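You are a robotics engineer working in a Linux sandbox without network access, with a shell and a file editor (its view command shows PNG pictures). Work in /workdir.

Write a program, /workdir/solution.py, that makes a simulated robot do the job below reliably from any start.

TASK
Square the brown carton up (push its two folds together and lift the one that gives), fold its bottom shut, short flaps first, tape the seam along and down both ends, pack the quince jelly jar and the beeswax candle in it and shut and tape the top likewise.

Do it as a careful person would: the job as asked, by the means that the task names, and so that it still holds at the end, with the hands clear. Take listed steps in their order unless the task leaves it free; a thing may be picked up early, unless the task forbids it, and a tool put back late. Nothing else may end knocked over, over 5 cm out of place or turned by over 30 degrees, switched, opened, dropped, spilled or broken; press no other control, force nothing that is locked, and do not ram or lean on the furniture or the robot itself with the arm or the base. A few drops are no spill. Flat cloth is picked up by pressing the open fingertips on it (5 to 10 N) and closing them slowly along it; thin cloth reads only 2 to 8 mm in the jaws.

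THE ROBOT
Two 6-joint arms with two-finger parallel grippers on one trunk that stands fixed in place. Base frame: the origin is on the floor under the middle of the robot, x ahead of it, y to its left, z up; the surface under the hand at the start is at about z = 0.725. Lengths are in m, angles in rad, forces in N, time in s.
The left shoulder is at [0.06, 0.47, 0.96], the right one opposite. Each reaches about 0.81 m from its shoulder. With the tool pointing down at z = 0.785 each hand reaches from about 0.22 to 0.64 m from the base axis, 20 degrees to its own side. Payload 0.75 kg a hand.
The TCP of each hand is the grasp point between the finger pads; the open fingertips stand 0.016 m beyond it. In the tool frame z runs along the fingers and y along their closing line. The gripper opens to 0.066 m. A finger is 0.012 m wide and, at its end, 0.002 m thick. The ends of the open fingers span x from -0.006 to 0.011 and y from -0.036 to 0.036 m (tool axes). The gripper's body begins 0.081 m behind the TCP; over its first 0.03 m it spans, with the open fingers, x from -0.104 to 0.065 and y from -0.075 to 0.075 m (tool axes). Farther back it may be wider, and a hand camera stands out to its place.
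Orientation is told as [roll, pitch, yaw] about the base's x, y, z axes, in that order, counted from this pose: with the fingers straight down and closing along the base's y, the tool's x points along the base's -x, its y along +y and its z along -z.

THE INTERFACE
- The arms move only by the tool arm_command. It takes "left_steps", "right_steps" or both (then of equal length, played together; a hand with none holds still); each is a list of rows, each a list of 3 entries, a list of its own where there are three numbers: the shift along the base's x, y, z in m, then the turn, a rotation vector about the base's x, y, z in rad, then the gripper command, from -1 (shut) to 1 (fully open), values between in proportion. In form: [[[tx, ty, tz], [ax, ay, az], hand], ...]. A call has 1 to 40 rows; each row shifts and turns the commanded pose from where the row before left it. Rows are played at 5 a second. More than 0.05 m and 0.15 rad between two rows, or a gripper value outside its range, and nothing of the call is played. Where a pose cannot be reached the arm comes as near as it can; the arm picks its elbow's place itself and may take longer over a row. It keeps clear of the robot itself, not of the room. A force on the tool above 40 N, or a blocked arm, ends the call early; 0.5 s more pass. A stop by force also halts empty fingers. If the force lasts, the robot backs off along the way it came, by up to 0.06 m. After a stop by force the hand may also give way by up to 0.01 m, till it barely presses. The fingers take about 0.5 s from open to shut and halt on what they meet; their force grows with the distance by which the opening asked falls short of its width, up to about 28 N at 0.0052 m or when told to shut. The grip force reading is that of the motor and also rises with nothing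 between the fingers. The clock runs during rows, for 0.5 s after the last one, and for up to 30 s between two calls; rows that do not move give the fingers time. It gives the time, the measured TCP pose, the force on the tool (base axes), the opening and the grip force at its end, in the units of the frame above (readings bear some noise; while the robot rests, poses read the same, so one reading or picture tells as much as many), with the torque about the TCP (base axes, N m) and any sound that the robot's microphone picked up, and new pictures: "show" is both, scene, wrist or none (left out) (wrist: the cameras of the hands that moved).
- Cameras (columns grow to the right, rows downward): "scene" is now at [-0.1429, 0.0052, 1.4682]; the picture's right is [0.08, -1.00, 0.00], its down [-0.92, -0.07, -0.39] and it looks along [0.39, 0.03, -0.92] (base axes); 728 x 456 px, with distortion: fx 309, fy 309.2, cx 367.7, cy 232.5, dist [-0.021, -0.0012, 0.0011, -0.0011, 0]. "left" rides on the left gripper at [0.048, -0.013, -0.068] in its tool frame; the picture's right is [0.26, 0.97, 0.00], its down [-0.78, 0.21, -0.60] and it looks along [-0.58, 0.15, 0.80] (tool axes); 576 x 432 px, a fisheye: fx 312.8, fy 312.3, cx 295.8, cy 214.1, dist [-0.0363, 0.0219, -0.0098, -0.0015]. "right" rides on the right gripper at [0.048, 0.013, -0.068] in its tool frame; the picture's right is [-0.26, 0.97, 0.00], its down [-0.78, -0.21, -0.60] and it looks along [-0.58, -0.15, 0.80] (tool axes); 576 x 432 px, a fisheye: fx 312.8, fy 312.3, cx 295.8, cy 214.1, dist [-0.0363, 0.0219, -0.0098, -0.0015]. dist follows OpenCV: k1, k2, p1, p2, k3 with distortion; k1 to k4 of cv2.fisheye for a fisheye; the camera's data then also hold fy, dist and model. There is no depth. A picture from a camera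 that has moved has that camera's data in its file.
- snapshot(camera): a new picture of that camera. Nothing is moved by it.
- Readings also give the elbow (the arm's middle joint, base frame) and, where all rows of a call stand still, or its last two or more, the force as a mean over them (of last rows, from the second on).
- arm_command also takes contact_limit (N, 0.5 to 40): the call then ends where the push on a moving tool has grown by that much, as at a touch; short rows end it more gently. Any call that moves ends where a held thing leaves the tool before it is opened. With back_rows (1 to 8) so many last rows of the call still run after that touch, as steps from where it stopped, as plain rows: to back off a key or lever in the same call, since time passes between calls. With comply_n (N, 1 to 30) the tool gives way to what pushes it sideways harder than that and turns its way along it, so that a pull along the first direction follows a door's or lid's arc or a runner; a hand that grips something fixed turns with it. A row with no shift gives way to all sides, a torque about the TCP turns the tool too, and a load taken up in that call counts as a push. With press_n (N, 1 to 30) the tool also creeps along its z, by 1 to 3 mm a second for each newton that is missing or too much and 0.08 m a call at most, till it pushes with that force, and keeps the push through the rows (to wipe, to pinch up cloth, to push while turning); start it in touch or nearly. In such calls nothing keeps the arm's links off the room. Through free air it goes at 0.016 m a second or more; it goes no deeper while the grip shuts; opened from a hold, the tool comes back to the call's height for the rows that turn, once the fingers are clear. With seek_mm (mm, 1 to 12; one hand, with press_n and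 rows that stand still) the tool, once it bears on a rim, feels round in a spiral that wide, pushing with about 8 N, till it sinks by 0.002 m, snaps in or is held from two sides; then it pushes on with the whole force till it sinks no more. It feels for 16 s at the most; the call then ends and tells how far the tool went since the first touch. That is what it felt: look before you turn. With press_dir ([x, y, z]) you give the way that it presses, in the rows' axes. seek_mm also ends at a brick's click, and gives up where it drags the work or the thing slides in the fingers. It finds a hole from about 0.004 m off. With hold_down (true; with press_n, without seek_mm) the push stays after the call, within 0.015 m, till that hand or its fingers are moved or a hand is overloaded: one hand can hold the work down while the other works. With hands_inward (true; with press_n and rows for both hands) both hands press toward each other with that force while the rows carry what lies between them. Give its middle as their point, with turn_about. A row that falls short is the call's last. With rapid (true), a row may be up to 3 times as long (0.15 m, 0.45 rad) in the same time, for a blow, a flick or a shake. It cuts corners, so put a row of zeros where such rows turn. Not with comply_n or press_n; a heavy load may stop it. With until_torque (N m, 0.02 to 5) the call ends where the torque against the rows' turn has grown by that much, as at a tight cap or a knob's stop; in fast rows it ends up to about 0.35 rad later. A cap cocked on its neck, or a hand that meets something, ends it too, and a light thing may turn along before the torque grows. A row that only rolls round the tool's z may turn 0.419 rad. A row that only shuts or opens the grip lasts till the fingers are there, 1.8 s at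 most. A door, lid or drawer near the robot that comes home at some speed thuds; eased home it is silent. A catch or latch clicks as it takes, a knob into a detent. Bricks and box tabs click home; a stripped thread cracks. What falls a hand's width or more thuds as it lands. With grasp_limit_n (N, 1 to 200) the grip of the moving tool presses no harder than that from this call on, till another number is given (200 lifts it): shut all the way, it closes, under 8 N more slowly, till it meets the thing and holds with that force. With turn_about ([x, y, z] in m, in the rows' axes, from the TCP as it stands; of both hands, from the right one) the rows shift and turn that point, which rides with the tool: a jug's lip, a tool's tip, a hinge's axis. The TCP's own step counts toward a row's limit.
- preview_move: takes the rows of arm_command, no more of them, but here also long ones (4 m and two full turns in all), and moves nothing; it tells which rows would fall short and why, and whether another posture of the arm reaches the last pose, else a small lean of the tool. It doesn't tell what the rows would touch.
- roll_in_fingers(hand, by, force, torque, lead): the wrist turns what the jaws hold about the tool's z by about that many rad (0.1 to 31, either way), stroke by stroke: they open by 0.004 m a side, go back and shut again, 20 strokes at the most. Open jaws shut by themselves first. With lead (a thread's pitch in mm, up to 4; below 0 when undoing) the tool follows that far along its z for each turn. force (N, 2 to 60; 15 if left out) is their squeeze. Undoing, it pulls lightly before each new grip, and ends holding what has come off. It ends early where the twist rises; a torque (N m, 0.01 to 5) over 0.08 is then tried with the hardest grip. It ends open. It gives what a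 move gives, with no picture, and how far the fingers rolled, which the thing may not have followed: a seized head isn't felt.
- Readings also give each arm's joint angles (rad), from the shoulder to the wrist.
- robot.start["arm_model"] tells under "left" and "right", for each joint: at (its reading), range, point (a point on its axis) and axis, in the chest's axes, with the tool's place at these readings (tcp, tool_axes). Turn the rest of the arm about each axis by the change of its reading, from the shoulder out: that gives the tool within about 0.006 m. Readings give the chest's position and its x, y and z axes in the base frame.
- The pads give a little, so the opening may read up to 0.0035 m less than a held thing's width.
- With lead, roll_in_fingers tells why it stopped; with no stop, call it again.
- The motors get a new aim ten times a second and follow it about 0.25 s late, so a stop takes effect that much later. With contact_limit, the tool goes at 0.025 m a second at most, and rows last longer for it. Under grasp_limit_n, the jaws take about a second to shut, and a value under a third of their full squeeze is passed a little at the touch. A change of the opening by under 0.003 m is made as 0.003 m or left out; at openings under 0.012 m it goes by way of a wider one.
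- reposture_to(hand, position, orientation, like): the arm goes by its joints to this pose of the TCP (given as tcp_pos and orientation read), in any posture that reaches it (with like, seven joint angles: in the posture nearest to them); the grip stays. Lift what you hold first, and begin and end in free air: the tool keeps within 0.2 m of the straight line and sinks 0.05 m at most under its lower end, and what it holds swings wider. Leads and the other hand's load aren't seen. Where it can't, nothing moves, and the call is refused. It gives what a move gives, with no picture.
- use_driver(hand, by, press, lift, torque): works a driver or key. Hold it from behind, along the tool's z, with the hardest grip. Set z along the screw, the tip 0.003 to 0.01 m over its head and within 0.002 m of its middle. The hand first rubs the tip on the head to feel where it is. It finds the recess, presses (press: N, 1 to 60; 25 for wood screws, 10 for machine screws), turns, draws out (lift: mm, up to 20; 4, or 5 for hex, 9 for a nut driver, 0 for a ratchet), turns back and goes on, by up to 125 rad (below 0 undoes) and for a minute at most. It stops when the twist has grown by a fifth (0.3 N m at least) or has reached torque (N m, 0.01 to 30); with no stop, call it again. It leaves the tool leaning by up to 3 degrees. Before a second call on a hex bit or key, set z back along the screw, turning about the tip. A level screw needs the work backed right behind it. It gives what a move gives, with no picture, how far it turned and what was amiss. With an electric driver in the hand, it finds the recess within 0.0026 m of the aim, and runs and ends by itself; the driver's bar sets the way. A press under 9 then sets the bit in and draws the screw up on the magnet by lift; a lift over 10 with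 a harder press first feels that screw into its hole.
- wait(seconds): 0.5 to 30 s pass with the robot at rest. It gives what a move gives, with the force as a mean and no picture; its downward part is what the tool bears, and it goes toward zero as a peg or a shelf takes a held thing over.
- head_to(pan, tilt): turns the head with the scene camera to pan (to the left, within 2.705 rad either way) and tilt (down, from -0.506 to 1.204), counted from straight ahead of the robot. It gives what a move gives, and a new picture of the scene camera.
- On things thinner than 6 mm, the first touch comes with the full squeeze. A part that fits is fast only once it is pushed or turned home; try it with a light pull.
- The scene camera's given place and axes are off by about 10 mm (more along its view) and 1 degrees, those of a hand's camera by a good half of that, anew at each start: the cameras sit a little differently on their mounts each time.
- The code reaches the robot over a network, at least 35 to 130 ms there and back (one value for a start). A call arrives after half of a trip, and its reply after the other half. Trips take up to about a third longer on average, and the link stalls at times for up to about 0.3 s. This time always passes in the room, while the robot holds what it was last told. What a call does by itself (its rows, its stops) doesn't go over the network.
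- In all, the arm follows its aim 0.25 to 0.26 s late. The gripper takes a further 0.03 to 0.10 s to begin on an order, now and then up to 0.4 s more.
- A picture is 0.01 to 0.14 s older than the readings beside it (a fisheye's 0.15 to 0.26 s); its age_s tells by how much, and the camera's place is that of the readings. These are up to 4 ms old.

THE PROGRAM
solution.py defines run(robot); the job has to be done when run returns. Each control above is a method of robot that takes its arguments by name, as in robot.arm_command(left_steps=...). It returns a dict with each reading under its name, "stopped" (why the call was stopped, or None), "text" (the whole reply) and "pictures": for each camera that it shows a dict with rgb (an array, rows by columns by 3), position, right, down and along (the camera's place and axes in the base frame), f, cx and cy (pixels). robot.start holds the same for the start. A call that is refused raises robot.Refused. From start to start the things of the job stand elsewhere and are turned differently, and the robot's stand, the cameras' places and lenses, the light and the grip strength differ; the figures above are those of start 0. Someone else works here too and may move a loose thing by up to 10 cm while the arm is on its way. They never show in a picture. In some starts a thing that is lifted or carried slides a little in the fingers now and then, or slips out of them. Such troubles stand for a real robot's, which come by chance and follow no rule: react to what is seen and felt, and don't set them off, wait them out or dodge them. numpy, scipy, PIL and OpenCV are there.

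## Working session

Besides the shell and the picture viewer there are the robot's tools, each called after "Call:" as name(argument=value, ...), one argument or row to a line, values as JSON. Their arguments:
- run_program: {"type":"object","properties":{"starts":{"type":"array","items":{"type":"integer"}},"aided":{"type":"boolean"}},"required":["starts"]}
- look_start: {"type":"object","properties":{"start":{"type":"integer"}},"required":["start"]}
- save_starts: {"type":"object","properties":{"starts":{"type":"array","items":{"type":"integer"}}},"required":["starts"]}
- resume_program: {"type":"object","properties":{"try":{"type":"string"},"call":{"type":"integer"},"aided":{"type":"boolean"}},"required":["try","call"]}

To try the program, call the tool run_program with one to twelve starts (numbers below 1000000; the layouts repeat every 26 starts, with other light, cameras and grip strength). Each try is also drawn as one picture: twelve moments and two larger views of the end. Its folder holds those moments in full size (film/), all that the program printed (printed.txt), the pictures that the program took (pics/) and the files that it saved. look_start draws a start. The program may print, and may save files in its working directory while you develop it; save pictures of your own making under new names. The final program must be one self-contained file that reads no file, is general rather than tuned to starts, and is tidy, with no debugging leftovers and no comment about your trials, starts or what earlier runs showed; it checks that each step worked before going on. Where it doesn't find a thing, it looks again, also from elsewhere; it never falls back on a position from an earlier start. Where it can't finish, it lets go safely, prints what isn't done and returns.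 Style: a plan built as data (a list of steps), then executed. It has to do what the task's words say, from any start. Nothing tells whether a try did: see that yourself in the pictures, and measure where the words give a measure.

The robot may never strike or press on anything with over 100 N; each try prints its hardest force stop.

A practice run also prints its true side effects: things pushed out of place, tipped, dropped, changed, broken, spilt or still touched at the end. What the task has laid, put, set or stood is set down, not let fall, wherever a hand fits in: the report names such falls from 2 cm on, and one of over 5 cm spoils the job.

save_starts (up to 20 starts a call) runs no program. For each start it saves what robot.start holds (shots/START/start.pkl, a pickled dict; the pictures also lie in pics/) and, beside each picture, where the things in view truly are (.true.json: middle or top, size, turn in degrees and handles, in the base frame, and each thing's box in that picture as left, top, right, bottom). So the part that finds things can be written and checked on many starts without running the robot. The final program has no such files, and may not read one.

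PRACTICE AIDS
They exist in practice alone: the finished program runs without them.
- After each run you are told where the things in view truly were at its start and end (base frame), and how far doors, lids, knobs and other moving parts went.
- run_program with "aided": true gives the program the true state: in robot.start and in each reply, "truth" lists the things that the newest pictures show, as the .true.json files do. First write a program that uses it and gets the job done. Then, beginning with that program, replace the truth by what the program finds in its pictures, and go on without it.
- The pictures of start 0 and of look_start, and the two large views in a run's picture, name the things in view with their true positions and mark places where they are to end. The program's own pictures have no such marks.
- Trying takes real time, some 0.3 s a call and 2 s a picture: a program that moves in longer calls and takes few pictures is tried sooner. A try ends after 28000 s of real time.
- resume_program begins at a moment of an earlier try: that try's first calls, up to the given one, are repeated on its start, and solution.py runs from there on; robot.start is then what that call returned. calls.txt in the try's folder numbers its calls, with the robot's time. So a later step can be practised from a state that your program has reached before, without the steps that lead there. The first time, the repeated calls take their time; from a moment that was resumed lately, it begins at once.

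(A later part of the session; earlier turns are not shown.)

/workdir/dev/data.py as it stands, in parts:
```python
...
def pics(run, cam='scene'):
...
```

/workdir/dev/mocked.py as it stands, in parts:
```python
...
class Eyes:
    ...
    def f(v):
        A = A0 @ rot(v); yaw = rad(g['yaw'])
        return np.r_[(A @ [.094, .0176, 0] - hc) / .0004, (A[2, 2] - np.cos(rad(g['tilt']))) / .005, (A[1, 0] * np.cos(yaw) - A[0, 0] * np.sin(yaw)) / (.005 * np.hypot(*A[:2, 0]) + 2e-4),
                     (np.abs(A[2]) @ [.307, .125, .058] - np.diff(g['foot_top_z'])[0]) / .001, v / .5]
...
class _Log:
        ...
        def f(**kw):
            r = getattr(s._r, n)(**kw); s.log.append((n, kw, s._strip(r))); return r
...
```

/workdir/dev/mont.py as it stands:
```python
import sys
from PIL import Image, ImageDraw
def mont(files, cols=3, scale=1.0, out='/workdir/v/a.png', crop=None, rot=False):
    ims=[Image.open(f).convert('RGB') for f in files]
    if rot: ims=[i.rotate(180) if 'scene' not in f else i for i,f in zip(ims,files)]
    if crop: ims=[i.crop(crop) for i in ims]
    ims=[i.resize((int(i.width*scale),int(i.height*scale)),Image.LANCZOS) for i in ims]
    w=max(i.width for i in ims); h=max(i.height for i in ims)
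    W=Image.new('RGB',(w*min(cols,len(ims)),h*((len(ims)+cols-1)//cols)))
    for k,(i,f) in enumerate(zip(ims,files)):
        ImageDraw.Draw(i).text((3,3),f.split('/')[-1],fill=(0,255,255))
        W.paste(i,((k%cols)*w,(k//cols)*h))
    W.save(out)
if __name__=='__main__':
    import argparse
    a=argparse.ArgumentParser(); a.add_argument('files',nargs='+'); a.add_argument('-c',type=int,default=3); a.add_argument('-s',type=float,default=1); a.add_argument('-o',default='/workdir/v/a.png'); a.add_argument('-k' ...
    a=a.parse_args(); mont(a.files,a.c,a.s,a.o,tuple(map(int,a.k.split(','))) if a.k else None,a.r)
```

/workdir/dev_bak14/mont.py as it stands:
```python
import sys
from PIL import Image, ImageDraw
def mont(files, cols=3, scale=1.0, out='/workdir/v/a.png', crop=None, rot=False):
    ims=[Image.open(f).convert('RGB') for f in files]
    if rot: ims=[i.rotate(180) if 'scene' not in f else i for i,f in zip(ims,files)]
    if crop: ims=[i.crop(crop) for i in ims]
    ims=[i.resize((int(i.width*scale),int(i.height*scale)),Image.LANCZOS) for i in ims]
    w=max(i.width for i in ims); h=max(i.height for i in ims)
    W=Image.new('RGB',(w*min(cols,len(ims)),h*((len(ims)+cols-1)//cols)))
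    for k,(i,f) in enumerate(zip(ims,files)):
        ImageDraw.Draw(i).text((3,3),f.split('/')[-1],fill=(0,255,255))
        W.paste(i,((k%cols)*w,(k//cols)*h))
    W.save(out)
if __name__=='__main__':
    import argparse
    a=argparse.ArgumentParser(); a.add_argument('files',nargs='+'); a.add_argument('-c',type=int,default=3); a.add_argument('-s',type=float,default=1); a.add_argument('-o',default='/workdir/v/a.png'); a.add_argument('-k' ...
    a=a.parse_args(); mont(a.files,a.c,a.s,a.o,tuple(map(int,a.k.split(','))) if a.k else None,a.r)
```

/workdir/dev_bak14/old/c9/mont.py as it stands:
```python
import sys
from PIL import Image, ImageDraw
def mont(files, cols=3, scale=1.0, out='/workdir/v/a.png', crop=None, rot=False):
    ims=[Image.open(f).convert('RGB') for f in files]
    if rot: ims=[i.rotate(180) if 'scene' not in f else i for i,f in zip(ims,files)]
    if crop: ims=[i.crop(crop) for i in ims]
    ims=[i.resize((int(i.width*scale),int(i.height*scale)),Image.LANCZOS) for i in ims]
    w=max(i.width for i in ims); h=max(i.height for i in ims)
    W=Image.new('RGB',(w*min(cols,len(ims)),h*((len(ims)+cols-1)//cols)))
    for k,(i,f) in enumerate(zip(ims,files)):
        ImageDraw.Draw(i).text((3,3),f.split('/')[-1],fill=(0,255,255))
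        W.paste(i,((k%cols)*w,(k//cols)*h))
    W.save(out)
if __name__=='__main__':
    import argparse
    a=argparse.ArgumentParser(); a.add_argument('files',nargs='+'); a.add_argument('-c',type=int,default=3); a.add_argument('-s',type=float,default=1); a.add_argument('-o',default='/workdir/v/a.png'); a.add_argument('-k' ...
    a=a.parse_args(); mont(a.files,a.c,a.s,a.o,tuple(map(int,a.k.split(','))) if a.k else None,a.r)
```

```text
truly, at the start (base frame, m): brown carton middle [0.341, 0.059, 0.727], turned -75.0 degrees; quince jelly jar middle [0.444, 0.301, 0.763], turned -76.0 degrees; brown carton inside top [0.298, 0.047, 0.793], turned -75.0 degrees; beeswax candle middle [0.356, 0.28, 0.76], turned 14.0 degrees; brown carton back wall middle [0.375, -0.066, 0.735], turned to 178.0 degrees (shut 90.0, open 0.0); brown carton back bottom flap middle [0.294, -0.088, 0.735], turned to 0.0 degrees (shut 90.0, open 0.0); brown carton back top flap middle [0.456, -0.045, 0.735], turned to 0.0 degrees (shut 90.0, open 0.0); brown carton left wall middle [0.332, 0.093, 0.733], turned to 2.0 degrees (shut 90.0, open 0.0); brown carton front bottom flap middle [0.26, 0.037, 0.727], turned to 0.0 degrees (shut 90.0, open 0.0); brown carton left bottom flap middle [0.255, 0.072, 0.733], turned to 0.0 degrees (shut 90.0, open 0.0); brown carton front top flap middle [0.422, 0.081, 0.727], turned to 0.0 degrees (shut 90.0, open 0.0); brown carton left top flap middle [0.409, 0.114, 0.733], turned to 0.0 degrees (shut 90.0, open 0.0); gift tray middle [0.4, 0.29, 0.732], turned -76.0 degrees; green tape gun middle [0.357, -0.372, 0.754], turned -1.0 degrees
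truly, at the end (base frame, m): quince jelly jar middle [0.444, 0.301, 0.763], turned -76.0 degrees; brown carton inside top [0.298, 0.047, 0.793], turned -75.0 degrees; beeswax candle middle [0.356, 0.28, 0.76], turned 14.0 degrees; green tape gun middle [0.357, -0.372, 0.754], turned -1.0 degrees; gift tray middle [0.4, 0.29, 0.732], turned -76.0 degrees; brown carton left top flap middle [0.409, 0.114, 0.733], turned to 0.0 degrees (shut 90.0, open 0.0); brown carton right bottom flap middle [0.307, -0.121, 0.729], turned to -0.0 degrees (shut 90.0, open 0.0); brown carton left wall middle [0.332, 0.093, 0.733], turned to 2.0 degrees (shut 90.0, open 0.0); brown carton right wall middle [0.384, -0.101, 0.729], turned to 2.0 degrees (shut 90.0, open 0.0); brown carton back bottom flap middle [0.294, -0.088, 0.735], turned to 0.0 degrees (shut 90.0, open 0.0); brown carton front top flap middle [0.422, 0.081, 0.727], turned to 0.0 degrees (shut 90.0, open 0.0); brown carton left bottom flap middle [0.255, 0.072, 0.733], turned to 0.0 degrees (shut 90.0, open 0.0); brown carton back wall middle [0.375, -0.066, 0.735], turned to 178.0 degrees (shut 90.0, open 0.0); brown carton right top flap middle [0.461, -0.08, 0.729], turned to -0.0 degrees (shut 90.0, open 0.0)
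truly, parts that move: brown carton back wall turns from 90 (shut) to 0 (open) degrees: 178 at the start, 178 to 178 on the way, 178 at the end; brown carton back bottom flap turns from 90 (shut) to 0 (open) degrees: 0 at the start, 0 to 0 on the way, 0 at the end; brown carton back top flap turns from 90 (shut) to 0 (open) degrees: 0 at the start, 0 to 0 on the way, 0 at the end; brown carton left wall turns from 90 (shut) to 0 (open) degrees: 2 at the start, 2 to 2 on the way, 2 at the end; brown carton front bottom flap turns from 90 (shut) to 0 (open) degrees: 0 at the start, 0 to 0 on the way, 0 at the end; brown carton left bottom flap turns from 90 (shut) to 0 (open) degrees: 0 at the start, 0 to 0 on the way, 0 at the end; brown carton front top flap turns from 90 (shut) to 0 (open) degrees: 0 at the start, 0 to 0 on the way, 0 at the end; brown carton left top flap turns from 90 (shut) to 0 (open) degrees: 0 at the start, 0 to 0 on the way, 0 at the end

start 2: the program ran to its end; ended at 99 s after 60 calls; force stops 0; side effects: none; picture: runs/094_start2/film.png
truly, at the start (base frame, m): brown carton middle [0.407, 0.024, 0.727], turned -120.0 degrees; quince jelly jar middle [0.427, 0.318, 0.763], turned -79.0 degrees; brown carton inside top [0.368, 0.046, 0.793], turned -120.0 degrees; beeswax candle middle [0.339, 0.301, 0.76], turned 11.0 degrees; gift tray middle [0.383, 0.31, 0.732], turned -79.0 degrees; brown carton back bottom flap middle [0.27, -0.047, 0.735], turned to 0.0 degrees (shut 90.0, open 0.0); brown carton back wall middle [0.343, -0.089, 0.735], turned to 178.0 degrees (shut 90.0, open 0.0); brown carton front bottom flap middle [0.334, 0.066, 0.727], turned to 0.0 degrees (shut 90.0, open 0.0); brown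 carton left bottom flap middle [0.355, 0.094, 0.733], turned to 0.0 degrees (shut 90.0, open 0.0); brown carton left wall middle [0.425, 0.055, 0.733], turned to 2.0 degrees (shut 90.0, open 0.0); brown carton back top flap middle [0.416, -0.13, 0.735], turned to 0.0 degrees (shut 90.0, open 0.0); brown carton front top flap middle [0.48, -0.017, 0.727], turned to 0.0 degrees (shut 90.0, open 0.0); brown carton left top flap middle [0.494, 0.015, 0.733], turned to 0.0 degrees (shut 90.0, open 0.0)
truly, at the end (base frame, m): quince jelly jar middle [0.427, 0.318, 0.763], turned -79.0 degrees; brown carton inside top [0.368, 0.046, 0.793], turned -120.0 degrees; beeswax candle middle [0.339, 0.301, 0.76], turned 11.0 degrees; green tape gun middle [0.349, -0.37, 0.754], turned -12.0 degrees; gift tray middle [0.383, 0.31, 0.732], turned -79.0 degrees; brown carton right top flap middle [0.395, -0.159, 0.729], turned to -0.0 degrees (shut 90.0, open 0.0); brown carton back top flap middle [0.416, -0.13, 0.735], turned to 0.0 degrees (shut 90.0, open 0.0); brown carton right wall middle [0.325, -0.119, 0.729], turned to 2.0 degrees (shut 90.0, open 0.0); brown carton left bottom flap middle [0.355, 0.094, 0.733], turned to 0.0 degrees (shut 90.0, open 0.0); brown carton back wall middle [0.343, -0.089, 0.735], turned to 178.0 degrees (shut 90.0, open 0.0); brown carton right bottom flap middle [0.256, -0.08, 0.729], turned to -0.0 degrees (shut 90.0, open 0.0); brown carton front bottom flap middle [0.334, 0.066, 0.727], turned to 0.0 degrees (shut 90.0, open 0.0); brown carton left wall middle [0.425, 0.055, 0.733], turned to 2.0 degrees (shut 90.0, open 0.0)
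truly, parts that move: brown carton back bottom flap turns from 90 (shut) to 0 (open) degrees: 0 at the start, 0 to 0 on the way, 0 at the end; brown carton back wall turns from 90 (shut) to 0 (open) degrees: 178 at the start, 178 to 178 on the way, 178 at the end; brown carton front bottom flap turns from 90 (shut) to 0 (open) degrees: 0 at the start, 0 to 0 on the way, 0 at the end; brown carton left bottom flap turns from 90 (shut) to 0 (open) degrees: 0 at the start, 0 to 0 on the way, 0 at the end; brown carton left wall turns from 90 (shut) to 0 (open) degrees: 2 at the start, 2 to 2 on the way, 2 at the end; brown carton back top flap turns from 90 (shut) to 0 (open) degrees: 0 at the start, 0 to 0 on the way, 0 at the end; brown carton front top flap turns from 90 (shut) to 0 (open) degrees: 0 at the start, 0 to 0 on the way, 0 at the end; brown carton left top flap turns from 90 (shut) to 0 (open) degrees: 0 at the start, 0 to 0 on the way, 0 at the end

start 9: the program ran to its end; ended at 100 s after 60 calls; force stops 0; side effects: none; picture: runs/094_start9/film.png
truly, at the start (base frame, m): brown carton middle [0.401, 0.061, 0.727], turned -56.0 degrees; quince jelly jar middle [0.434, 0.303, 0.763], turned -82.0 degrees; brown carton inside top [0.364, 0.037, 0.793], turned -56.0 degrees; beeswax candle middle [0.345, 0.29, 0.76], turned 8.0 degrees; gift tray middle [0.389, 0.296, 0.732], turned -82.0 degrees; brown carton front bottom flap middle [0.331, 0.015, 0.727], turned to 0.0 degrees (shut 90.0, open 0.0); brown carton left bottom flap middle [0.315, 0.046, 0.733], turned to 0.0 degrees (shut 90.0, open 0.0); brown carton back bottom flap middle [0.403, -0.093, 0.735], turned to 0.0 degrees (shut 90.0, open 0.0); brown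 carton left wall middle [0.381, 0.091, 0.733], turned to 2.0 degrees (shut 90.0, open 0.0); brown carton back wall middle [0.473, -0.047, 0.735], turned to 178.0 degrees (shut 90.0, open 0.0); brown carton left top flap middle [0.448, 0.135, 0.733], turned to 0.0 degrees (shut 90.0, open 0.0); brown carton front top flap middle [0.47, 0.108, 0.727], turned to 0.0 degrees (shut 90.0, open 0.0); brown carton back top flap middle [0.543, 0.0, 0.735], turned to 0.0 degrees (shut 90.0, open 0.0); green tape gun middle [0.384, -0.358, 0.754], turned -14.0 degrees
truly, at the end (base frame, m): quince jelly jar middle [0.434, 0.303, 0.763], turned -82.0 degrees; brown carton inside top [0.364, 0.037, 0.793], turned -56.0 degrees; beeswax candle middle [0.345, 0.29, 0.76], turned 8.0 degrees; green tape gun middle [0.384, -0.358, 0.754], turned -14.0 degrees; gift tray middle [0.389, 0.296, 0.732], turned -82.0 degrees; brown carton left top flap middle [0.448, 0.135, 0.733], turned to 0.0 degrees (shut 90.0, open 0.0); brown carton right bottom flap middle [0.426, -0.12, 0.729], turned to -0.0 degrees (shut 90.0, open 0.0); brown carton left wall middle [0.381, 0.091, 0.733], turned to 2.0 degrees (shut 90.0, open 0.0); brown carton back bottom flap middle [0.403, -0.093, 0.735], turned to 0.0 degrees (shut 90.0, open 0.0); brown carton front top flap middle [0.47, 0.108, 0.727], turned to 0.0 degrees (shut 90.0, open 0.0); brown carton left bottom flap middle [0.315, 0.046, 0.733], turned to 0.0 degrees (shut 90.0, open 0.0)
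truly, parts that move: brown carton front bottom flap turns from 90 (shut) to 0 (open) degrees: 0 at the start, 0 to 0 on the way, 0 at the end; brown carton left bottom flap turns from 90 (shut) to 0 (open) degrees: 0 at the start, 0 to 0 on the way, 0 at the end; brown carton back bottom flap turns from 90 (shut) to 0 (open) degrees: 0 at the start, 0 to 0 on the way, 0 at the end; brown carton left wall turns from 90 (shut) to 0 (open) degrees: 2 at the start, 2 to 2 on the way, 2 at the end; brown carton back wall turns from 90 (shut) to 0 (open) degrees: 178 at the start, 178 to 178 on the way, 178 at the end; brown carton left top flap turns from 90 (shut) to 0 (open) degrees: 0 at the start, 0 to 0 on the way, 0 at the end; brown carton front top flap turns from 90 (shut) to 0 (open) degrees: 0 at the start, 0 to 0 on the way, 0 at the end; brown carton back top flap turns from 90 (shut) to 0 (open) degrees: 0 at the start, 0 to 0 on the way, 0 at the end

start 17: the program ran to its end; ended at 97 s after 60 calls; force stops 0; side effects: none; picture: runs/094_start17/film.png
truly, at the start (base frame, m): brown carton middle [0.369, 0.066, 0.727], turned -119.0 degrees; quince jelly jar middle [0.426, 0.313, 0.763], turned -103.0 degrees; brown carton inside top [0.33, 0.087, 0.793], turned -119.0 degrees; beeswax candle middle [0.338, 0.333, 0.76], turned -13.0 degrees; brown carton back wall middle [0.306, -0.048, 0.735], turned to 178.0 degrees (shut 90.0, open 0.0); brown carton back bottom flap middle [0.233, -0.008, 0.735], turned to 0.0 degrees (shut 90.0, open 0.0); brown carton back top flap middle [0.38, -0.088, 0.735], turned to 0.0 degrees (shut 90.0, open 0.0); brown carton front bottom flap middle [0.295, 0.106, 0.727], turned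 to 0.0 degrees (shut 90.0, open 0.0); brown carton left wall middle [0.386, 0.097, 0.733], turned to 2.0 degrees (shut 90.0, open 0.0); brown carton left bottom flap middle [0.316, 0.135, 0.733], turned to 0.0 degrees (shut 90.0, open 0.0); brown carton front top flap middle [0.442, 0.025, 0.727], turned to 0.0 degrees (shut 90.0, open 0.0); brown carton left top flap middle [0.456, 0.058, 0.733], turned to 0.0 degrees (shut 90.0, open 0.0); gift tray middle [0.382, 0.323, 0.732], turned -103.0 degrees; green tape gun middle [0.352, -0.296, 0.754], turned -18.0 degrees
truly, at the end (base frame, m): quince jelly jar middle [0.426, 0.313, 0.763], turned -103.0 degrees; brown carton inside top [0.33, 0.087, 0.793], turned -119.0 degrees; beeswax candle middle [0.338, 0.333, 0.76], turned -13.0 degrees; green tape gun middle [0.352, -0.296, 0.754], turned -18.0 degrees; gift tray middle [0.382, 0.323, 0.732], turned -103.0 degrees; brown carton left bottom flap middle [0.316, 0.135, 0.733], turned to 0.0 degrees (shut 90.0, open 0.0); brown carton right top flap middle [0.36, -0.117, 0.729], turned to -0.0 degrees (shut 90.0, open 0.0); brown carton front bottom flap middle [0.295, 0.106, 0.727], turned to 0.0 degrees (shut 90.0, open 0.0); brown carton left wall middle [0.386, 0.097, 0.733], turned to 2.0 degrees (shut 90.0, open 0.0); brown carton back top flap middle [0.38, -0.088, 0.735], turned to 0.0 degrees (shut 90.0, open 0.0); brown carton right wall middle [0.289, -0.079, 0.729], turned to 2.0 degrees (shut 90.0, open 0.0); brown carton back wall middle [0.306, -0.048, 0.735], turned to 178.0 degrees (shut 90.0, open 0.0)
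truly, parts that move: brown carton back wall turns from 90 (shut) to 0 (open) degrees: 178 at the start, 178 to 178 on the way, 178 at the end; brown carton back bottom flap turns from 90 (shut) to 0 (open) degrees: 0 at the start, 0 to 0 on the way, 0 at the end; brown carton back top flap turns from 90 (shut) to 0 (open) degrees: 0 at the start, 0 to 0 on the way, 0 at the end; brown carton front bottom flap turns from 90 (shut) to 0 (open) degrees: 0 at the start, 0 to 0 on the way, 0 at the end; brown carton left wall turns from 90 (shut) to 0 (open) degrees: 2 at the start, 2 to 2 on the way, 2 at the end; brown carton left bottom flap turns from 90 (shut) to 0 (open) degrees: 0 at the start, 0 to 0 on the way, 0 at the end; brown carton front top flap turns from 90 (shut) to 0 (open) degrees: 0 at the start, 0 to 0 on the way, 0 at the end; brown carton left top flap turns from 90 (shut) to 0 (open) degrees: 0 at the start, 0 to 0 on the way, 0 at the end

start 15: the program ran to its end; ended at 101 s after 60 calls; force stops 0; side effects: none; picture: runs/094_start15/film.png
truly, at the start (base frame, m): brown carton middle [0.408, 0.034, 0.727], turned -114.0 degrees; quince jelly jar middle [0.443, 0.326, 0.763], turned -83.0 degrees; brown carton inside top [0.367, 0.052, 0.793], turned -114.0 degrees; beeswax candle middle [0.354, 0.314, 0.76], turned 7.0 degrees; gift tray middle [0.399, 0.32, 0.732], turned -83.0 degrees; brown carton left bottom flap middle [0.349, 0.099, 0.733], turned to 0.0 degrees (shut 90.0, open 0.0); brown carton back bottom flap middle [0.278, -0.051, 0.735], turned to 0.0 degrees (shut 90.0, open 0.0); brown carton back wall middle [0.355, -0.085, 0.735], turned to 178.0 degrees (shut 90.0, open 0.0); brown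 carton front bottom flap middle [0.331, 0.068, 0.727], turned to 0.0 degrees (shut 90.0, open 0.0); brown carton left wall middle [0.422, 0.066, 0.733], turned to 2.0 degrees (shut 90.0, open 0.0); brown carton back top flap middle [0.432, -0.119, 0.735], turned to 0.0 degrees (shut 90.0, open 0.0); brown carton left top flap middle [0.495, 0.033, 0.733], turned to 0.0 degrees (shut 90.0, open 0.0); brown carton front top flap middle [0.484, 0.0, 0.727], turned to 0.0 degrees (shut 90.0, open 0.0)
truly, at the end (base frame, m): quince jelly jar middle [0.443, 0.326, 0.763], turned -83.0 degrees; brown carton inside top [0.367, 0.052, 0.793], turned -114.0 degrees; beeswax candle middle [0.354, 0.314, 0.76], turned 7.0 degrees; green tape gun middle [0.352, -0.321, 0.754], turned -24.0 degrees; gift tray middle [0.399, 0.32, 0.732], turned -83.0 degrees; brown carton right top flap middle [0.414, -0.149, 0.729], turned to -0.0 degrees (shut 90.0, open 0.0); brown carton right wall middle [0.341, -0.117, 0.729], turned to 2.0 degrees (shut 90.0, open 0.0); brown carton back top flap middle [0.432, -0.119, 0.735], turned to 0.0 degrees (shut 90.0, open 0.0); brown carton left bottom flap middle [0.349, 0.099, 0.733], turned to 0.0 degrees (shut 90.0, open 0.0); brown carton back wall middle [0.355, -0.085, 0.735], turned to 178.0 degrees (shut 90.0, open 0.0); brown carton right bottom flap middle [0.268, -0.084, 0.729], turned to -0.0 degrees (shut 90.0, open 0.0); brown carton front bottom flap middle [0.331, 0.068, 0.727], turned to 0.0 degrees (shut 90.0, open 0.0); brown carton left wall middle [0.422, 0.066, 0.733], turned to 2.0 degrees (shut 90.0, open 0.0)
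truly, parts that move: brown carton left bottom flap turns from 90 (shut) to 0 (open) degrees: 0 at the start, 0 to 0 on the way, 0 at the end; brown carton back bottom flap turns from 90 (shut) to 0 (open) degrees: 0 at the start, 0 to 0 on the way, 0 at the end; brown carton back wall turns from 90 (shut) to 0 (open) degrees: 178 at the start, 178 to 178 on the way, 178 at the end; brown carton front bottom flap turns from 90 (shut) to 0 (open) degrees: 0 at the start, 0 to 0 on the way, 0 at the end; brown carton left wall turns from 90 (shut) to 0 (open) degrees: 2 at the start, 2 to 2 on the way, 2 at the end; brown carton back top flap turns from 90 (shut) to 0 (open) degrees: 0 at the start, 0 to 0 on the way, 0 at the end; brown carton left top flap turns from 90 (shut) to 0 (open) degrees: 0 at the start, 0 to 0 on the way, 0 at the end; brown carton front top flap turns from 90 (shut) to 0 (open) degrees: 0 at the start, 0 to 0 on the way, 0 at the end

start 1: the program ran to its end; ended at 99 s after 60 calls; force stops 0; side effects: none; picture: runs/094_start1/film.png
truly, at the start (base frame, m): brown carton middle [0.388, 0.061, 0.727], turned -83.0 degrees; quince jelly jar middle [0.427, 0.333, 0.763], turned -81.0 degrees; brown carton inside top [0.344, 0.055, 0.793], turned -83.0 degrees; beeswax candle middle [0.338, 0.319, 0.76], turned 9.0 degrees; brown carton back bottom flap middle [0.322, -0.079, 0.735], turned to 0.0 degrees (shut 90.0, open 0.0); brown carton back wall middle [0.405, -0.068, 0.735], turned to 178.0 degrees (shut 90.0, open 0.0); brown carton front bottom flap middle [0.305, 0.05, 0.727], turned to 0.0 degrees (shut 90.0, open 0.0); brown carton left bottom flap middle [0.304, 0.085, 0.733], turned to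 0.0 degrees (shut 90.0, open 0.0); brown carton back top flap middle [0.488, -0.057, 0.735], turned to 0.0 degrees (shut 90.0, open 0.0); brown carton left wall middle [0.384, 0.096, 0.733], turned to 2.0 degrees (shut 90.0, open 0.0); brown carton front top flap middle [0.471, 0.072, 0.727], turned to 0.0 degrees (shut 90.0, open 0.0); brown carton left top flap middle [0.463, 0.106, 0.733], turned to 0.0 degrees (shut 90.0, open 0.0); gift tray middle [0.383, 0.326, 0.732], turned -81.0 degrees; green tape gun middle [0.35, -0.374, 0.754], turned 2.0 degrees; carton leaflet middle [0.774, -0.034, 0.858], turned -77.0 degrees
truly, at the end (base frame, m): quince jelly jar middle [0.427, 0.333, 0.763], turned -81.0 degrees; brown carton inside top [0.344, 0.055, 0.793], turned -83.0 degrees; beeswax candle middle [0.338, 0.319, 0.76], turned 9.0 degrees; green tape gun middle [0.35, -0.374, 0.754], turned 2.0 degrees; gift tray middle [0.383, 0.326, 0.732], turned -81.0 degrees; brown carton right bottom flap middle [0.33, -0.113, 0.729], turned to -0.0 degrees (shut 90.0, open 0.0); brown carton left wall middle [0.384, 0.096, 0.733], turned to 2.0 degrees (shut 90.0, open 0.0); brown carton right wall middle [0.409, -0.103, 0.729], turned to 2.0 degrees (shut 90.0, open 0.0); brown carton left top flap middle [0.463, 0.106, 0.733], turned to 0.0 degrees (shut 90.0, open 0.0); brown carton left bottom flap middle [0.304, 0.085, 0.733], turned to 0.0 degrees (shut 90.0, open 0.0); brown carton back bottom flap middle [0.322, -0.079, 0.735], turned to 0.0 degrees (shut 90.0, open 0.0); brown carton back wall middle [0.405, -0.068, 0.735], turned to 178.0 degrees (shut 90.0, open 0.0); brown carton front top flap middle [0.471, 0.072, 0.727], turned to 0.0 degrees (shut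 90.0, open 0.0)
truly, parts that move: brown carton back bottom flap turns from 90 (shut) to 0 (open) degrees: 0 at the start, 0 to 0 on the way, 0 at the end; brown carton back wall turns from 90 (shut) to 0 (open) degrees: 178 at the start, 178 to 178 on the way, 178 at the end; brown carton front bottom flap turns from 90 (shut) to 0 (open) degrees: 0 at the start, 0 to 0 on the way, 0 at the end; brown carton left bottom flap turns from 90 (shut) to 0 (open) degrees: 0 at the start, 0 to 0 on the way, 0 at the end; brown carton back top flap turns from 90 (shut) to 0 (open) degrees: 0 at the start, 0 to 0 on the way, 0 at the end; brown carton left wall turns from 90 (shut) to 0 (open) degrees: 2 at the start, 2 to 2 on the way, 2 at the end; brown carton front top flap turns from 90 (shut) to 0 (open) degrees: 0 at the start, 0 to 0 on the way, 0 at the end; brown carton left top flap turns from 90 (shut) to 0 (open) degrees: 0 at the start, 0 to 0 on the way, 0 at the end

start 7: the program ran to its end; ended at 98 s after 60 calls; force stops 0; side effects: none; picture: runs/094_start7/film.png
truly, at the start (base frame, m): brown carton middle [0.4, 0.05, 0.727], turned -94.0 degrees; quince jelly jar middle [0.427, 0.293, 0.763], turned -106.0 degrees; brown carton inside top [0.355, 0.053, 0.793], turned -94.0 degrees; beeswax candle middle [0.341, 0.319, 0.76], turned -16.0 degrees; brown carton back bottom flap middle [0.307, -0.074, 0.735], turned to 0.0 degrees (shut 90.0, open 0.0); brown carton front bottom flap middle [0.316, 0.056, 0.727], turned to 0.0 degrees (shut 90.0, open 0.0); brown carton left bottom flap middle [0.322, 0.091, 0.733], turned to 0.0 degrees (shut 90.0, open 0.0); brown carton back wall middle [0.391, -0.079, 0.735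], turned to 178.0 degrees (shut 90.0, open 0.0); brown carton left wall middle [0.402, 0.085, 0.733], turned to 2.0 degrees (shut 90.0, open 0.0); gift tray middle [0.384, 0.306, 0.732], turned -106.0 degrees; brown carton back top flap middle [0.475, -0.085, 0.735], turned to 0.0 degrees (shut 90.0, open 0.0); brown carton front top flap middle [0.483, 0.045, 0.727], turned to 0.0 degrees (shut 90.0, open 0.0); brown carton left top flap middle [0.482, 0.08, 0.733], turned to 0.0 degrees (shut 90.0, open 0.0); green tape gun middle [0.345, -0.382, 0.754], turned 6.0 degrees
truly, at the end (base frame, m): quince jelly jar middle [0.427, 0.293, 0.763], turned -106.0 degrees; brown carton inside top [0.355, 0.053, 0.793], turned -94.0 degrees; beeswax candle middle [0.341, 0.319, 0.76], turned -16.0 degrees; green tape gun middle [0.345, -0.382, 0.754], turned 6.0 degrees; gift tray middle [0.384, 0.306, 0.732], turned -106.0 degrees; brown carton right wall middle [0.389, -0.114, 0.729], turned to 2.0 degrees (shut 90.0, open 0.0); brown carton right bottom flap middle [0.309, -0.109, 0.729], turned to -0.0 degrees (shut 90.0, open 0.0); brown carton right top flap middle [0.468, -0.12, 0.729], turned to -0.0 degrees (shut 90.0, open 0.0); brown carton left bottom flap middle [0.322, 0.091, 0.733], turned to 0.0 degrees (shut 90.0, open 0.0); brown carton left wall middle [0.402, 0.085, 0.733], turned to 2.0 degrees (shut 90.0, open 0.0); brown carton back wall middle [0.391, -0.079, 0.735], turned to 178.0 degrees (shut 90.0, open 0.0); brown carton back bottom flap middle [0.307, -0.074, 0.735], turned to 0.0 degrees (shut 90.0, open 0.0); brown carton back top flap middle [0.475, -0.085, 0.735], turned to 0.0 degrees (shut 90.0, open 0.0); brown carton left top flap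 middle [0.482, 0.08, 0.733], turned to 0.0 degrees (shut 90.0, open 0.0); brown carton front bottom flap middle [0.316, 0.056, 0.727], turned to 0.0 degrees (shut 90.0, open 0.0)
truly, parts that move: brown carton back bottom flap turns from 90 (shut) to 0 (open) degrees: 0 at the start, 0 to 0 on the way, 0 at the end; brown carton front bottom flap turns from 90 (shut) to 0 (open) degrees: 0 at the start, 0 to 0 on the way, 0 at the end; brown carton left bottom flap turns from 90 (shut) to 0 (open) degrees: 0 at the start, 0 to 0 on the way, 0 at the end; brown carton back wall turns from 90 (shut) to 0 (open) degrees: 178 at the start, 178 to 178 on the way, 178 at the end; brown carton left wall turns from 90 (shut) to 0 (open) degrees: 2 at the start, 2 to 2 on the way, 2 at the end; brown carton back top flap turns from 90 (shut) to 0 (open) degrees: 0 at the start, 0 to 0 on the way, 0 at the end; brown carton front top flap turns from 90 (shut) to 0 (open) degrees: 0 at the start, 0 to 0 on the way, 0 at the end; brown carton left top flap turns from 90 (shut) to 0 (open) degrees: 0 at the start, 0 to 0 on the way, 0 at the end

start 12: the program ran to its end; ended at 99 s after 60 calls; force stops 0; side effects: none; picture: runs/094_start12/film.png
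truly, at the start (base frame, m): brown carton middle [0.407, 0.033, 0.727], turned -97.0 degrees; quince jelly jar middle [0.436, 0.315, 0.763], turned -101.0 degrees; brown carton inside top [0.363, 0.039, 0.793], turned -97.0 degrees; beeswax candle middle [0.348, 0.332, 0.76], turned -11.0 degrees; gift tray middle [0.392, 0.323, 0.732], turned -101.0 degrees; brown carton back bottom flap middle [0.308, -0.085, 0.735], turned to 0.0 degrees (shut 90.0, open 0.0); brown carton front bottom flap middle [0.324, 0.044, 0.727], turned to 0.0 degrees (shut 90.0, open 0.0); brown carton left bottom flap middle [0.333, 0.078, 0.733], turned to 0.0 degrees (shut 90.0, open 0.0); brown carton back wall middle [0.391, -0.096, 0.735], turned to 178.0 degrees (shut 90.0, open 0.0); brown carton left wall middle [0.412, 0.068, 0.733], turned to 2.0 degrees (shut 90.0, open 0.0); brown carton back top flap middle [0.474, -0.107, 0.735], turned to 0.0 degrees (shut 90.0, open 0.0); brown carton front top flap middle [0.49, 0.022, 0.727], turned to 0.0 degrees (shut 90.0, open 0.0); brown carton left top flap middle [0.491, 0.058, 0.733], turned to 0.0 degrees (shut 90.0, open 0.0); green tape gun middle [0.342, -0.318, 0.754], turned 1.0 degrees
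truly, at the end (base frame, m): quince jelly jar middle [0.436, 0.315, 0.763], turned -101.0 degrees; brown carton inside top [0.363, 0.039, 0.793], turned -97.0 degrees; beeswax candle middle [0.348, 0.332, 0.76], turned -11.0 degrees; green tape gun middle [0.342, -0.318, 0.754], turned 1.0 degrees; gift tray middle [0.392, 0.323, 0.732], turned -101.0 degrees; brown carton right wall middle [0.386, -0.131, 0.729], turned to 2.0 degrees (shut 90.0, open 0.0); brown carton right bottom flap middle [0.307, -0.121, 0.729], turned to -0.0 degrees (shut 90.0, open 0.0); brown carton right top flap middle [0.466, -0.141, 0.729], turned to -0.0 degrees (shut 90.0, open 0.0); brown carton back wall middle [0.391, -0.096, 0.735], turned to 178.0 degrees (shut 90.0, open 0.0); brown carton back bottom flap middle [0.308, -0.085, 0.735], turned to 0.0 degrees (shut 90.0, open 0.0); brown carton back top flap middle [0.474, -0.107, 0.735], turned to 0.0 degrees (shut 90.0, open 0.0); brown carton left bottom flap middle [0.333, 0.078, 0.733], turned to 0.0 degrees (shut 90.0, open 0.0); brown carton left wall middle [0.412, 0.068, 0.733], turned to 2.0 degrees (shut 90.0, open 0.0)
truly, parts that move: brown carton back bottom flap turns from 90 (shut) to 0 (open) degrees: 0 at the start, 0 to 0 on the way, 0 at the end; brown carton front bottom flap turns from 90 (shut) to 0 (open) degrees: 0 at the start, 0 to 0 on the way, 0 at the end; brown carton left bottom flap turns from 90 (shut) to 0 (open) degrees: 0 at the start, 0 to 0 on the way, 0 at the end; brown carton back wall turns from 90 (shut) to 0 (open) degrees: 178 at the start, 178 to 178 on the way, 178 at the end; brown carton left wall turns from 90 (shut) to 0 (open) degrees: 2 at the start, 2 to 2 on the way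, 2 at the end; brown carton back top flap turns from 90 (shut) to 0 (open) degrees: 0 at the start, 0 to 0 on the way, 0 at the end; brown carton front top flap turns from 90 (shut) to 0 (open) degrees: 0 at the start, 0 to 0 on the way, 0 at the end; brown carton left top flap turns from 90 (shut) to 0 (open) degrees: 0 at the start, 0 to 0 on the way, 0 at the end

start 19: the program ran to its end; ended at 102 s after 60 calls; force stops 0; side effects: none; picture: runs/094_start19/film.png
truly, at the start (base frame, m): brown carton middle [0.378, 0.035, 0.727], turned -110.0 degrees; quince jelly jar middle [0.422, 0.31, 0.763], turned -77.0 degrees; brown carton inside top [0.336, 0.05, 0.793], turned -110.0 degrees; beeswax candle middle [0.334, 0.29, 0.76], turned 13.0 degrees; gift tray middle [0.378, 0.3, 0.732], turned -77.0 degrees; brown carton back wall middle [0.332, -0.087, 0.735], turned to 178.0 degrees (shut 90.0, open 0.0); brown carton back top flap middle [0.411, -0.116, 0.735], turned to 0.0 degrees (shut 90.0, open 0.0); brown carton back bottom flap middle [0.254, -0.058, 0.735], turned to 0.0 degrees (shut 90.0, open 0.0); brown carton left wall middle [0.39, 0.068, 0.733], turned to 2.0 degrees (shut 90.0, open 0.0); brown carton front top flap middle [0.456, 0.006, 0.727], turned to 0.0 degrees (shut 90.0, open 0.0); brown carton front bottom flap middle [0.299, 0.064, 0.727], turned to 0.0 degrees (shut 90.0, open 0.0); brown carton left top flap middle [0.465, 0.04, 0.733], turned to 0.0 degrees (shut 90.0, open 0.0); brown carton left bottom flap middle [0.315, 0.096, 0.733], turned to 0.0 degrees (shut 90.0, open 0.0); green tape gun middle [0.388, -0.301, 0.754], turned 28.0 degrees
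truly, at the end (base frame, m): quince jelly jar middle [0.422, 0.31, 0.763], turned -77.0 degrees; brown carton inside top [0.336, 0.05, 0.793], turned -110.0 degrees; beeswax candle middle [0.334, 0.29, 0.76], turned 13.0 degrees; green tape gun middle [0.388, -0.301, 0.754], turned 28.0 degrees; gift tray middle [0.378, 0.3, 0.732], turned -77.0 degrees; brown carton right top flap middle [0.395, -0.148, 0.729], turned to -0.0 degrees (shut 90.0, open 0.0); brown carton right wall middle [0.32, -0.12, 0.729], turned to 2.0 degrees (shut 90.0, open 0.0); brown carton back top flap middle [0.411, -0.116, 0.735], turned to 0.0 degrees (shut 90.0, open 0.0); brown carton left bottom flap middle [0.315, 0.096, 0.733], turned to 0.0 degrees (shut 90.0, open 0.0); brown carton back wall middle [0.332, -0.087, 0.735], turned to 178.0 degrees (shut 90.0, open 0.0); brown carton right bottom flap middle [0.245, -0.092, 0.729], turned to -0.0 degrees (shut 90.0, open 0.0); brown carton left wall middle [0.39, 0.068, 0.733], turned to 2.0 degrees (shut 90.0, open 0.0); brown carton front bottom flap middle [0.299, 0.064, 0.727], turned to 0.0 degrees (shut 90.0, open 0.0); brown carton back bottom flap middle [0.254, -0.058, 0.735], turned to 0.0 degrees (shut 90.0, open 0.0)
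truly, parts that move: brown carton back wall turns from 90 (shut) to 0 (open) degrees: 178 at the start, 178 to 178 on the way, 178 at the end; brown carton back top flap turns from 90 (shut) to 0 (open) degrees: 0 at the start, 0 to 0 on the way, 0 at the end; brown carton back bottom flap turns from 90 (shut) to 0 (open) degrees: 0 at the start, 0 to 0 on the way, 0 at the end; brown carton left wall turns from 90 (shut) to 0 (open) degrees: 2 at the start, 2 to 2 on the way, 2 at the end; brown carton front top flap turns from 90 (shut) to 0 (open) degrees: 0 at the start, 0 to 0 on the way, 0 at the end; brown carton front bottom flap turns from 90 (shut) to 0 (open) degrees: 0 at the start, 0 to 0 on the way, 0 at the end; brown carton left top flap turns from 90 (shut) to 0 (open) degrees: 0 at the start, 0 to 0 on the way, 0 at the end; brown carton left bottom flap turns from 90 (shut) to 0 (open) degrees: 0 at the start, 0 to 0 on the way, 0 at the end
```

```bash
cd /workdir/dev && cat data.py | head -40; ls ../runs/094_start21/pics | head -80 | tr '\n' ' '; python3 mont.py ../runs/094_start21/pics/*_left.png ../runs/094_start21/pics/*_right.png -c 5 -s .55
```

```text
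"""Pictures of a run, with their step, truth and the hands' readings."""
import pickle, glob, os, numpy as np, json
from PIL import Image
def pics(run, cam='scene'):
    d = glob.glob('/workdir/runs/' + run + '*')[0]
    L = pickle.load(open(d + '/log.pkl', 'rb')); S = pickle.load(open(d + '/states.pkl', 'rb'))
    ends = sorted((t, v['after']) for t, v in S.items() if 'after' in v)
    cache = d + f'/sums_{cam}.pkl'
    if not os.path.exists(cache): pickle.dump({int(np.asarray(Image.open(f).convert('RGB'), np.int64).sum()): f for f in glob.glob(d + f'/pics/*_{cam}.png')}, open(cache, 'wb'))
    sums = pickle.load(open(cache, 'rb')); out = []; last = None
    for i, (n, kw, r) in enumerate(L):
        if 'left_tcp_pos' in r: last = r
        p = r.get('pictures', {}).get(cam)
        if p and p['rgb'] in sums:
            t = last['clock']
            out.append(dict(file=sums[p['rgb']], call=n, kw=kw, t=t, step=next((s for e, s in ends if e >= t), '?'), last=last,
                            truth={x['name'].replace('brown carton ', ''): x for x in r.get('truth') or []}))
    return out
000_left.json 000_left.png 000_right.json 000_right.png 000_scene.json 000_scene.png 003_scene.json 003_scene.png 004_scene.json 004_scene.png 005_scene.json 005_scene.png 006_scene.json 006_scene.png 007_scene.json 007_scene.png 011_left.json 011_left.png 014_left.json 014_left.png 018_left.json 018_left.png 022_left.json 022_left.png 026_left.json 026_left.png 029_left.json 029_left.png 033_left.json 033_left.png 037_left.json 037_left.png 044_right.json 044_right.png 047_right.json 047_right.png 051_right.json 051_right.png 054_right.json 054_right.png 058_right.json 058_right.png 062_right.json 062_right.png 066_right.json 066_right.png 070_right.json 070_right.png 
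```

View /workdir/v/a.png

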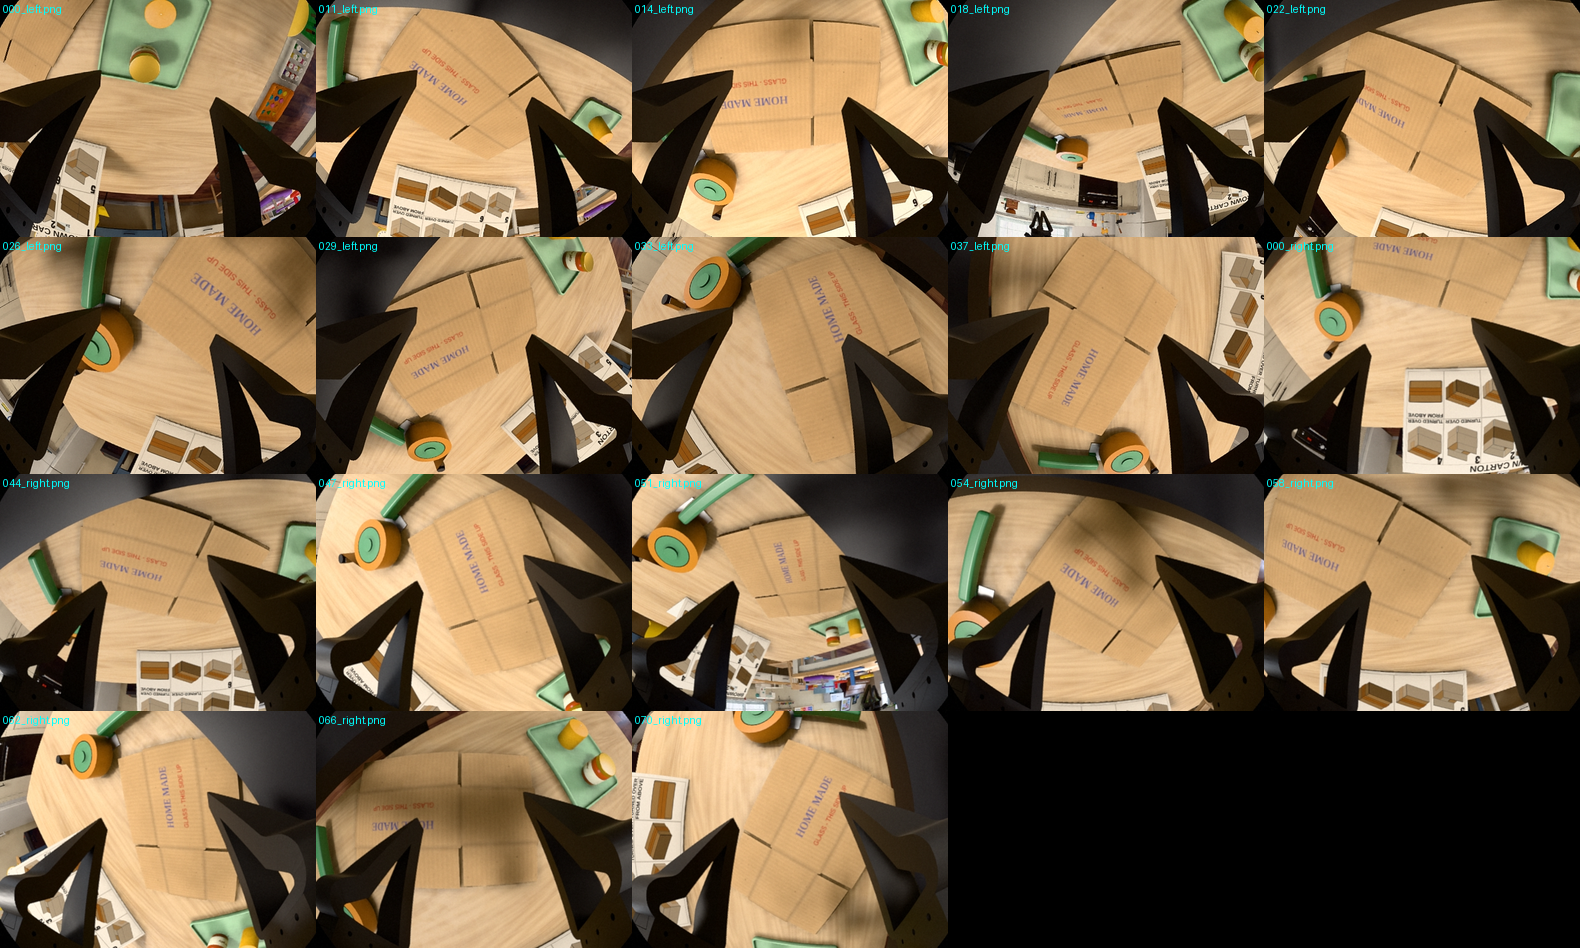

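```bash
cd /workdir/dev && cat vh.py | head -30; cat > t50.py <<'E'
import sys, pickle, json, glob
from vh import *
from data import pics
import cv2
def load(f):
    p = json.load(open(f[:-4] + '.json')); p['rgb'] = cv2.imread(f)[..., ::-1]
    for k in ('position',): p[k] = np.array(p[k])
    return p
P = pics('094_start21', 'left'); print(len(P), P[0]['file'], list(P[0]['truth'])); print({k: v for k, v in load(P[0]['file']).items() if k != 'rgb'})
for k, v in P[0]['truth'].items(): print(k, {a: b for a, b in v.items() if a in ('middle', 'turn', 'top', 'turned')})
print(open('../runs/094_start21/printed.txt').read()[:1500])
E
python3 t50.py
```

```text
import numpy as np, cv2, json, glob, pickle, time, sys
from PIL import Image
from scipy.optimize import least_squares
from scipy.spatial import cKDTree
np.set_printoptions(precision=3, suppress=True, linewidth=200)
import os
for _f in ['head.py', 'kin_old.py', 'kin.py', 'arms.py', 'model.py', 'job1.py'] + sorted(glob.glob('/workdir/dev/eye[0-9].py')): exec(compile(open(os.path.join('/workdir/dev', _f)).read(), _f, 'exec'))
from data import pics
def load(f):
    d = json.load(open(f[:-4] + '.json')); d['rgb'] = np.array(Image.open(f).convert('RGB')); return d
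def shot(n):
    f = f'/workdir/shots/{n}/pics/000_scene.png'; T = json.load(open(f[:-4] + '.true.json')); T = T if isinstance(T, list) else T['things']
    return load(f), {x['name'].replace('brown carton ', ''): x for x in T}
def true_carton(T):
    exs = [s * np.array(T[n]['axis']) for n, s in (('front bottom flap', -1), ('back bottom flap', 1), ('front top flap', 1), ('back top flap', -1)) if n in T]
    eys = [-np.array(T[n]['axis']) for n in ('left wall', 'back wall', 'right wall') if n in T]
    w = [T[n]['now'] for n in ('left wall', 'right wall') if n in T] + [180 - T[n]['now'] for n in ('back wall',) if n in T]
    if not exs or not eys or 'brown carton' not in T: return None
    ex = unit(np.mean(exs, 0)); ey = np.mean(eys, 0); ey = unit(ey - ex * (ey @ ex)); ez = np.cross(ex, ey); th = rad(w[0])
    d = np.cos(th) * ex + np.sin(th) * ez; c = np.array(T['brown carton']['centre']) + .0018 * ez + .0645 * d
    g = lambda n, e, df=0: rad(T[f'{n} {e} flap']['now']) if f'{n} {e} flap' in T else df
    if abs(ez[2]) > .998:
        u = ex if ex[1] < 0 else -ex; d = d if d[2] > 0 else -d
        return Carton('lying', c[0], c[1], np.arctan2(u[1], u[0]), np.arccos(u @ d), taped=g('front', 'bottom') > 1.4 or g('back', 'bottom') > 1.4)
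    if abs(ey[2]) > .998:
        st = 'inverted' if ey[2] < 0 else 'upright'; e = 'bottom' if st == 'inverted' else 'top'
        u = ex if ex[1] < 0 else -ex; far = np.cross(Z, u); lo = ('front', 'back') if d @ far > 0 else ('back', 'front'); d = d if d @ far > 0 else -d
        l = [g(lo[0], e, g(lo[1], e)), g(lo[1], e, g(lo[0], e))]; s = g('left', e, g('right', e, 1.8 if max(l) > .3 else 0))
        return Carton(st, c[0], c[1], np.arctan2(u[1], u[0]), np.arccos(u @ d), [s, s] + l)
def overlay(scene, pts, col=(0, 255, 255), im=None, s=3):
9 /workdir/runs/094_start21/pics/000_left.png ['brown carton', 'quince jelly jar', 'inside', 'beeswax candle', 'gift tray', 'back wall', 'back top flap', 'left wall', 'front top flap', 'left top flap', 'back bottom flap', 'front bottom flap', 'left bottom flap', 'green tape gun', 'carton leaflet']
{'position': array([0.314, 0.26 , 1.047]), 'right': [-0.2527, 0.9674, 0.0124], 'down': [0.785, 0.1975, 0.5873], 'along': [0.5657, 0.1581, -0.8093], 'f': 312.8, 'cx': 295.8, 'cy': 214.1, 'fy': 312.3, 'dist': [-0.0363, 0.0219, -0.0098, -0.0015], 'model': 'fisheye', 'age_s': 0.241}
brown carton {}
quince jelly jar {}
inside {'top': [0.33, 0.053, 0.793]}
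beeswax candle {}
gift tray {}
back wall {}
back top flap {}
left wall {}
front top flap {}
left top flap {}
back bottom flap {}
front bottom flap {}
left bottom flap {}
green tape gun {}
carton leaflet {}
```

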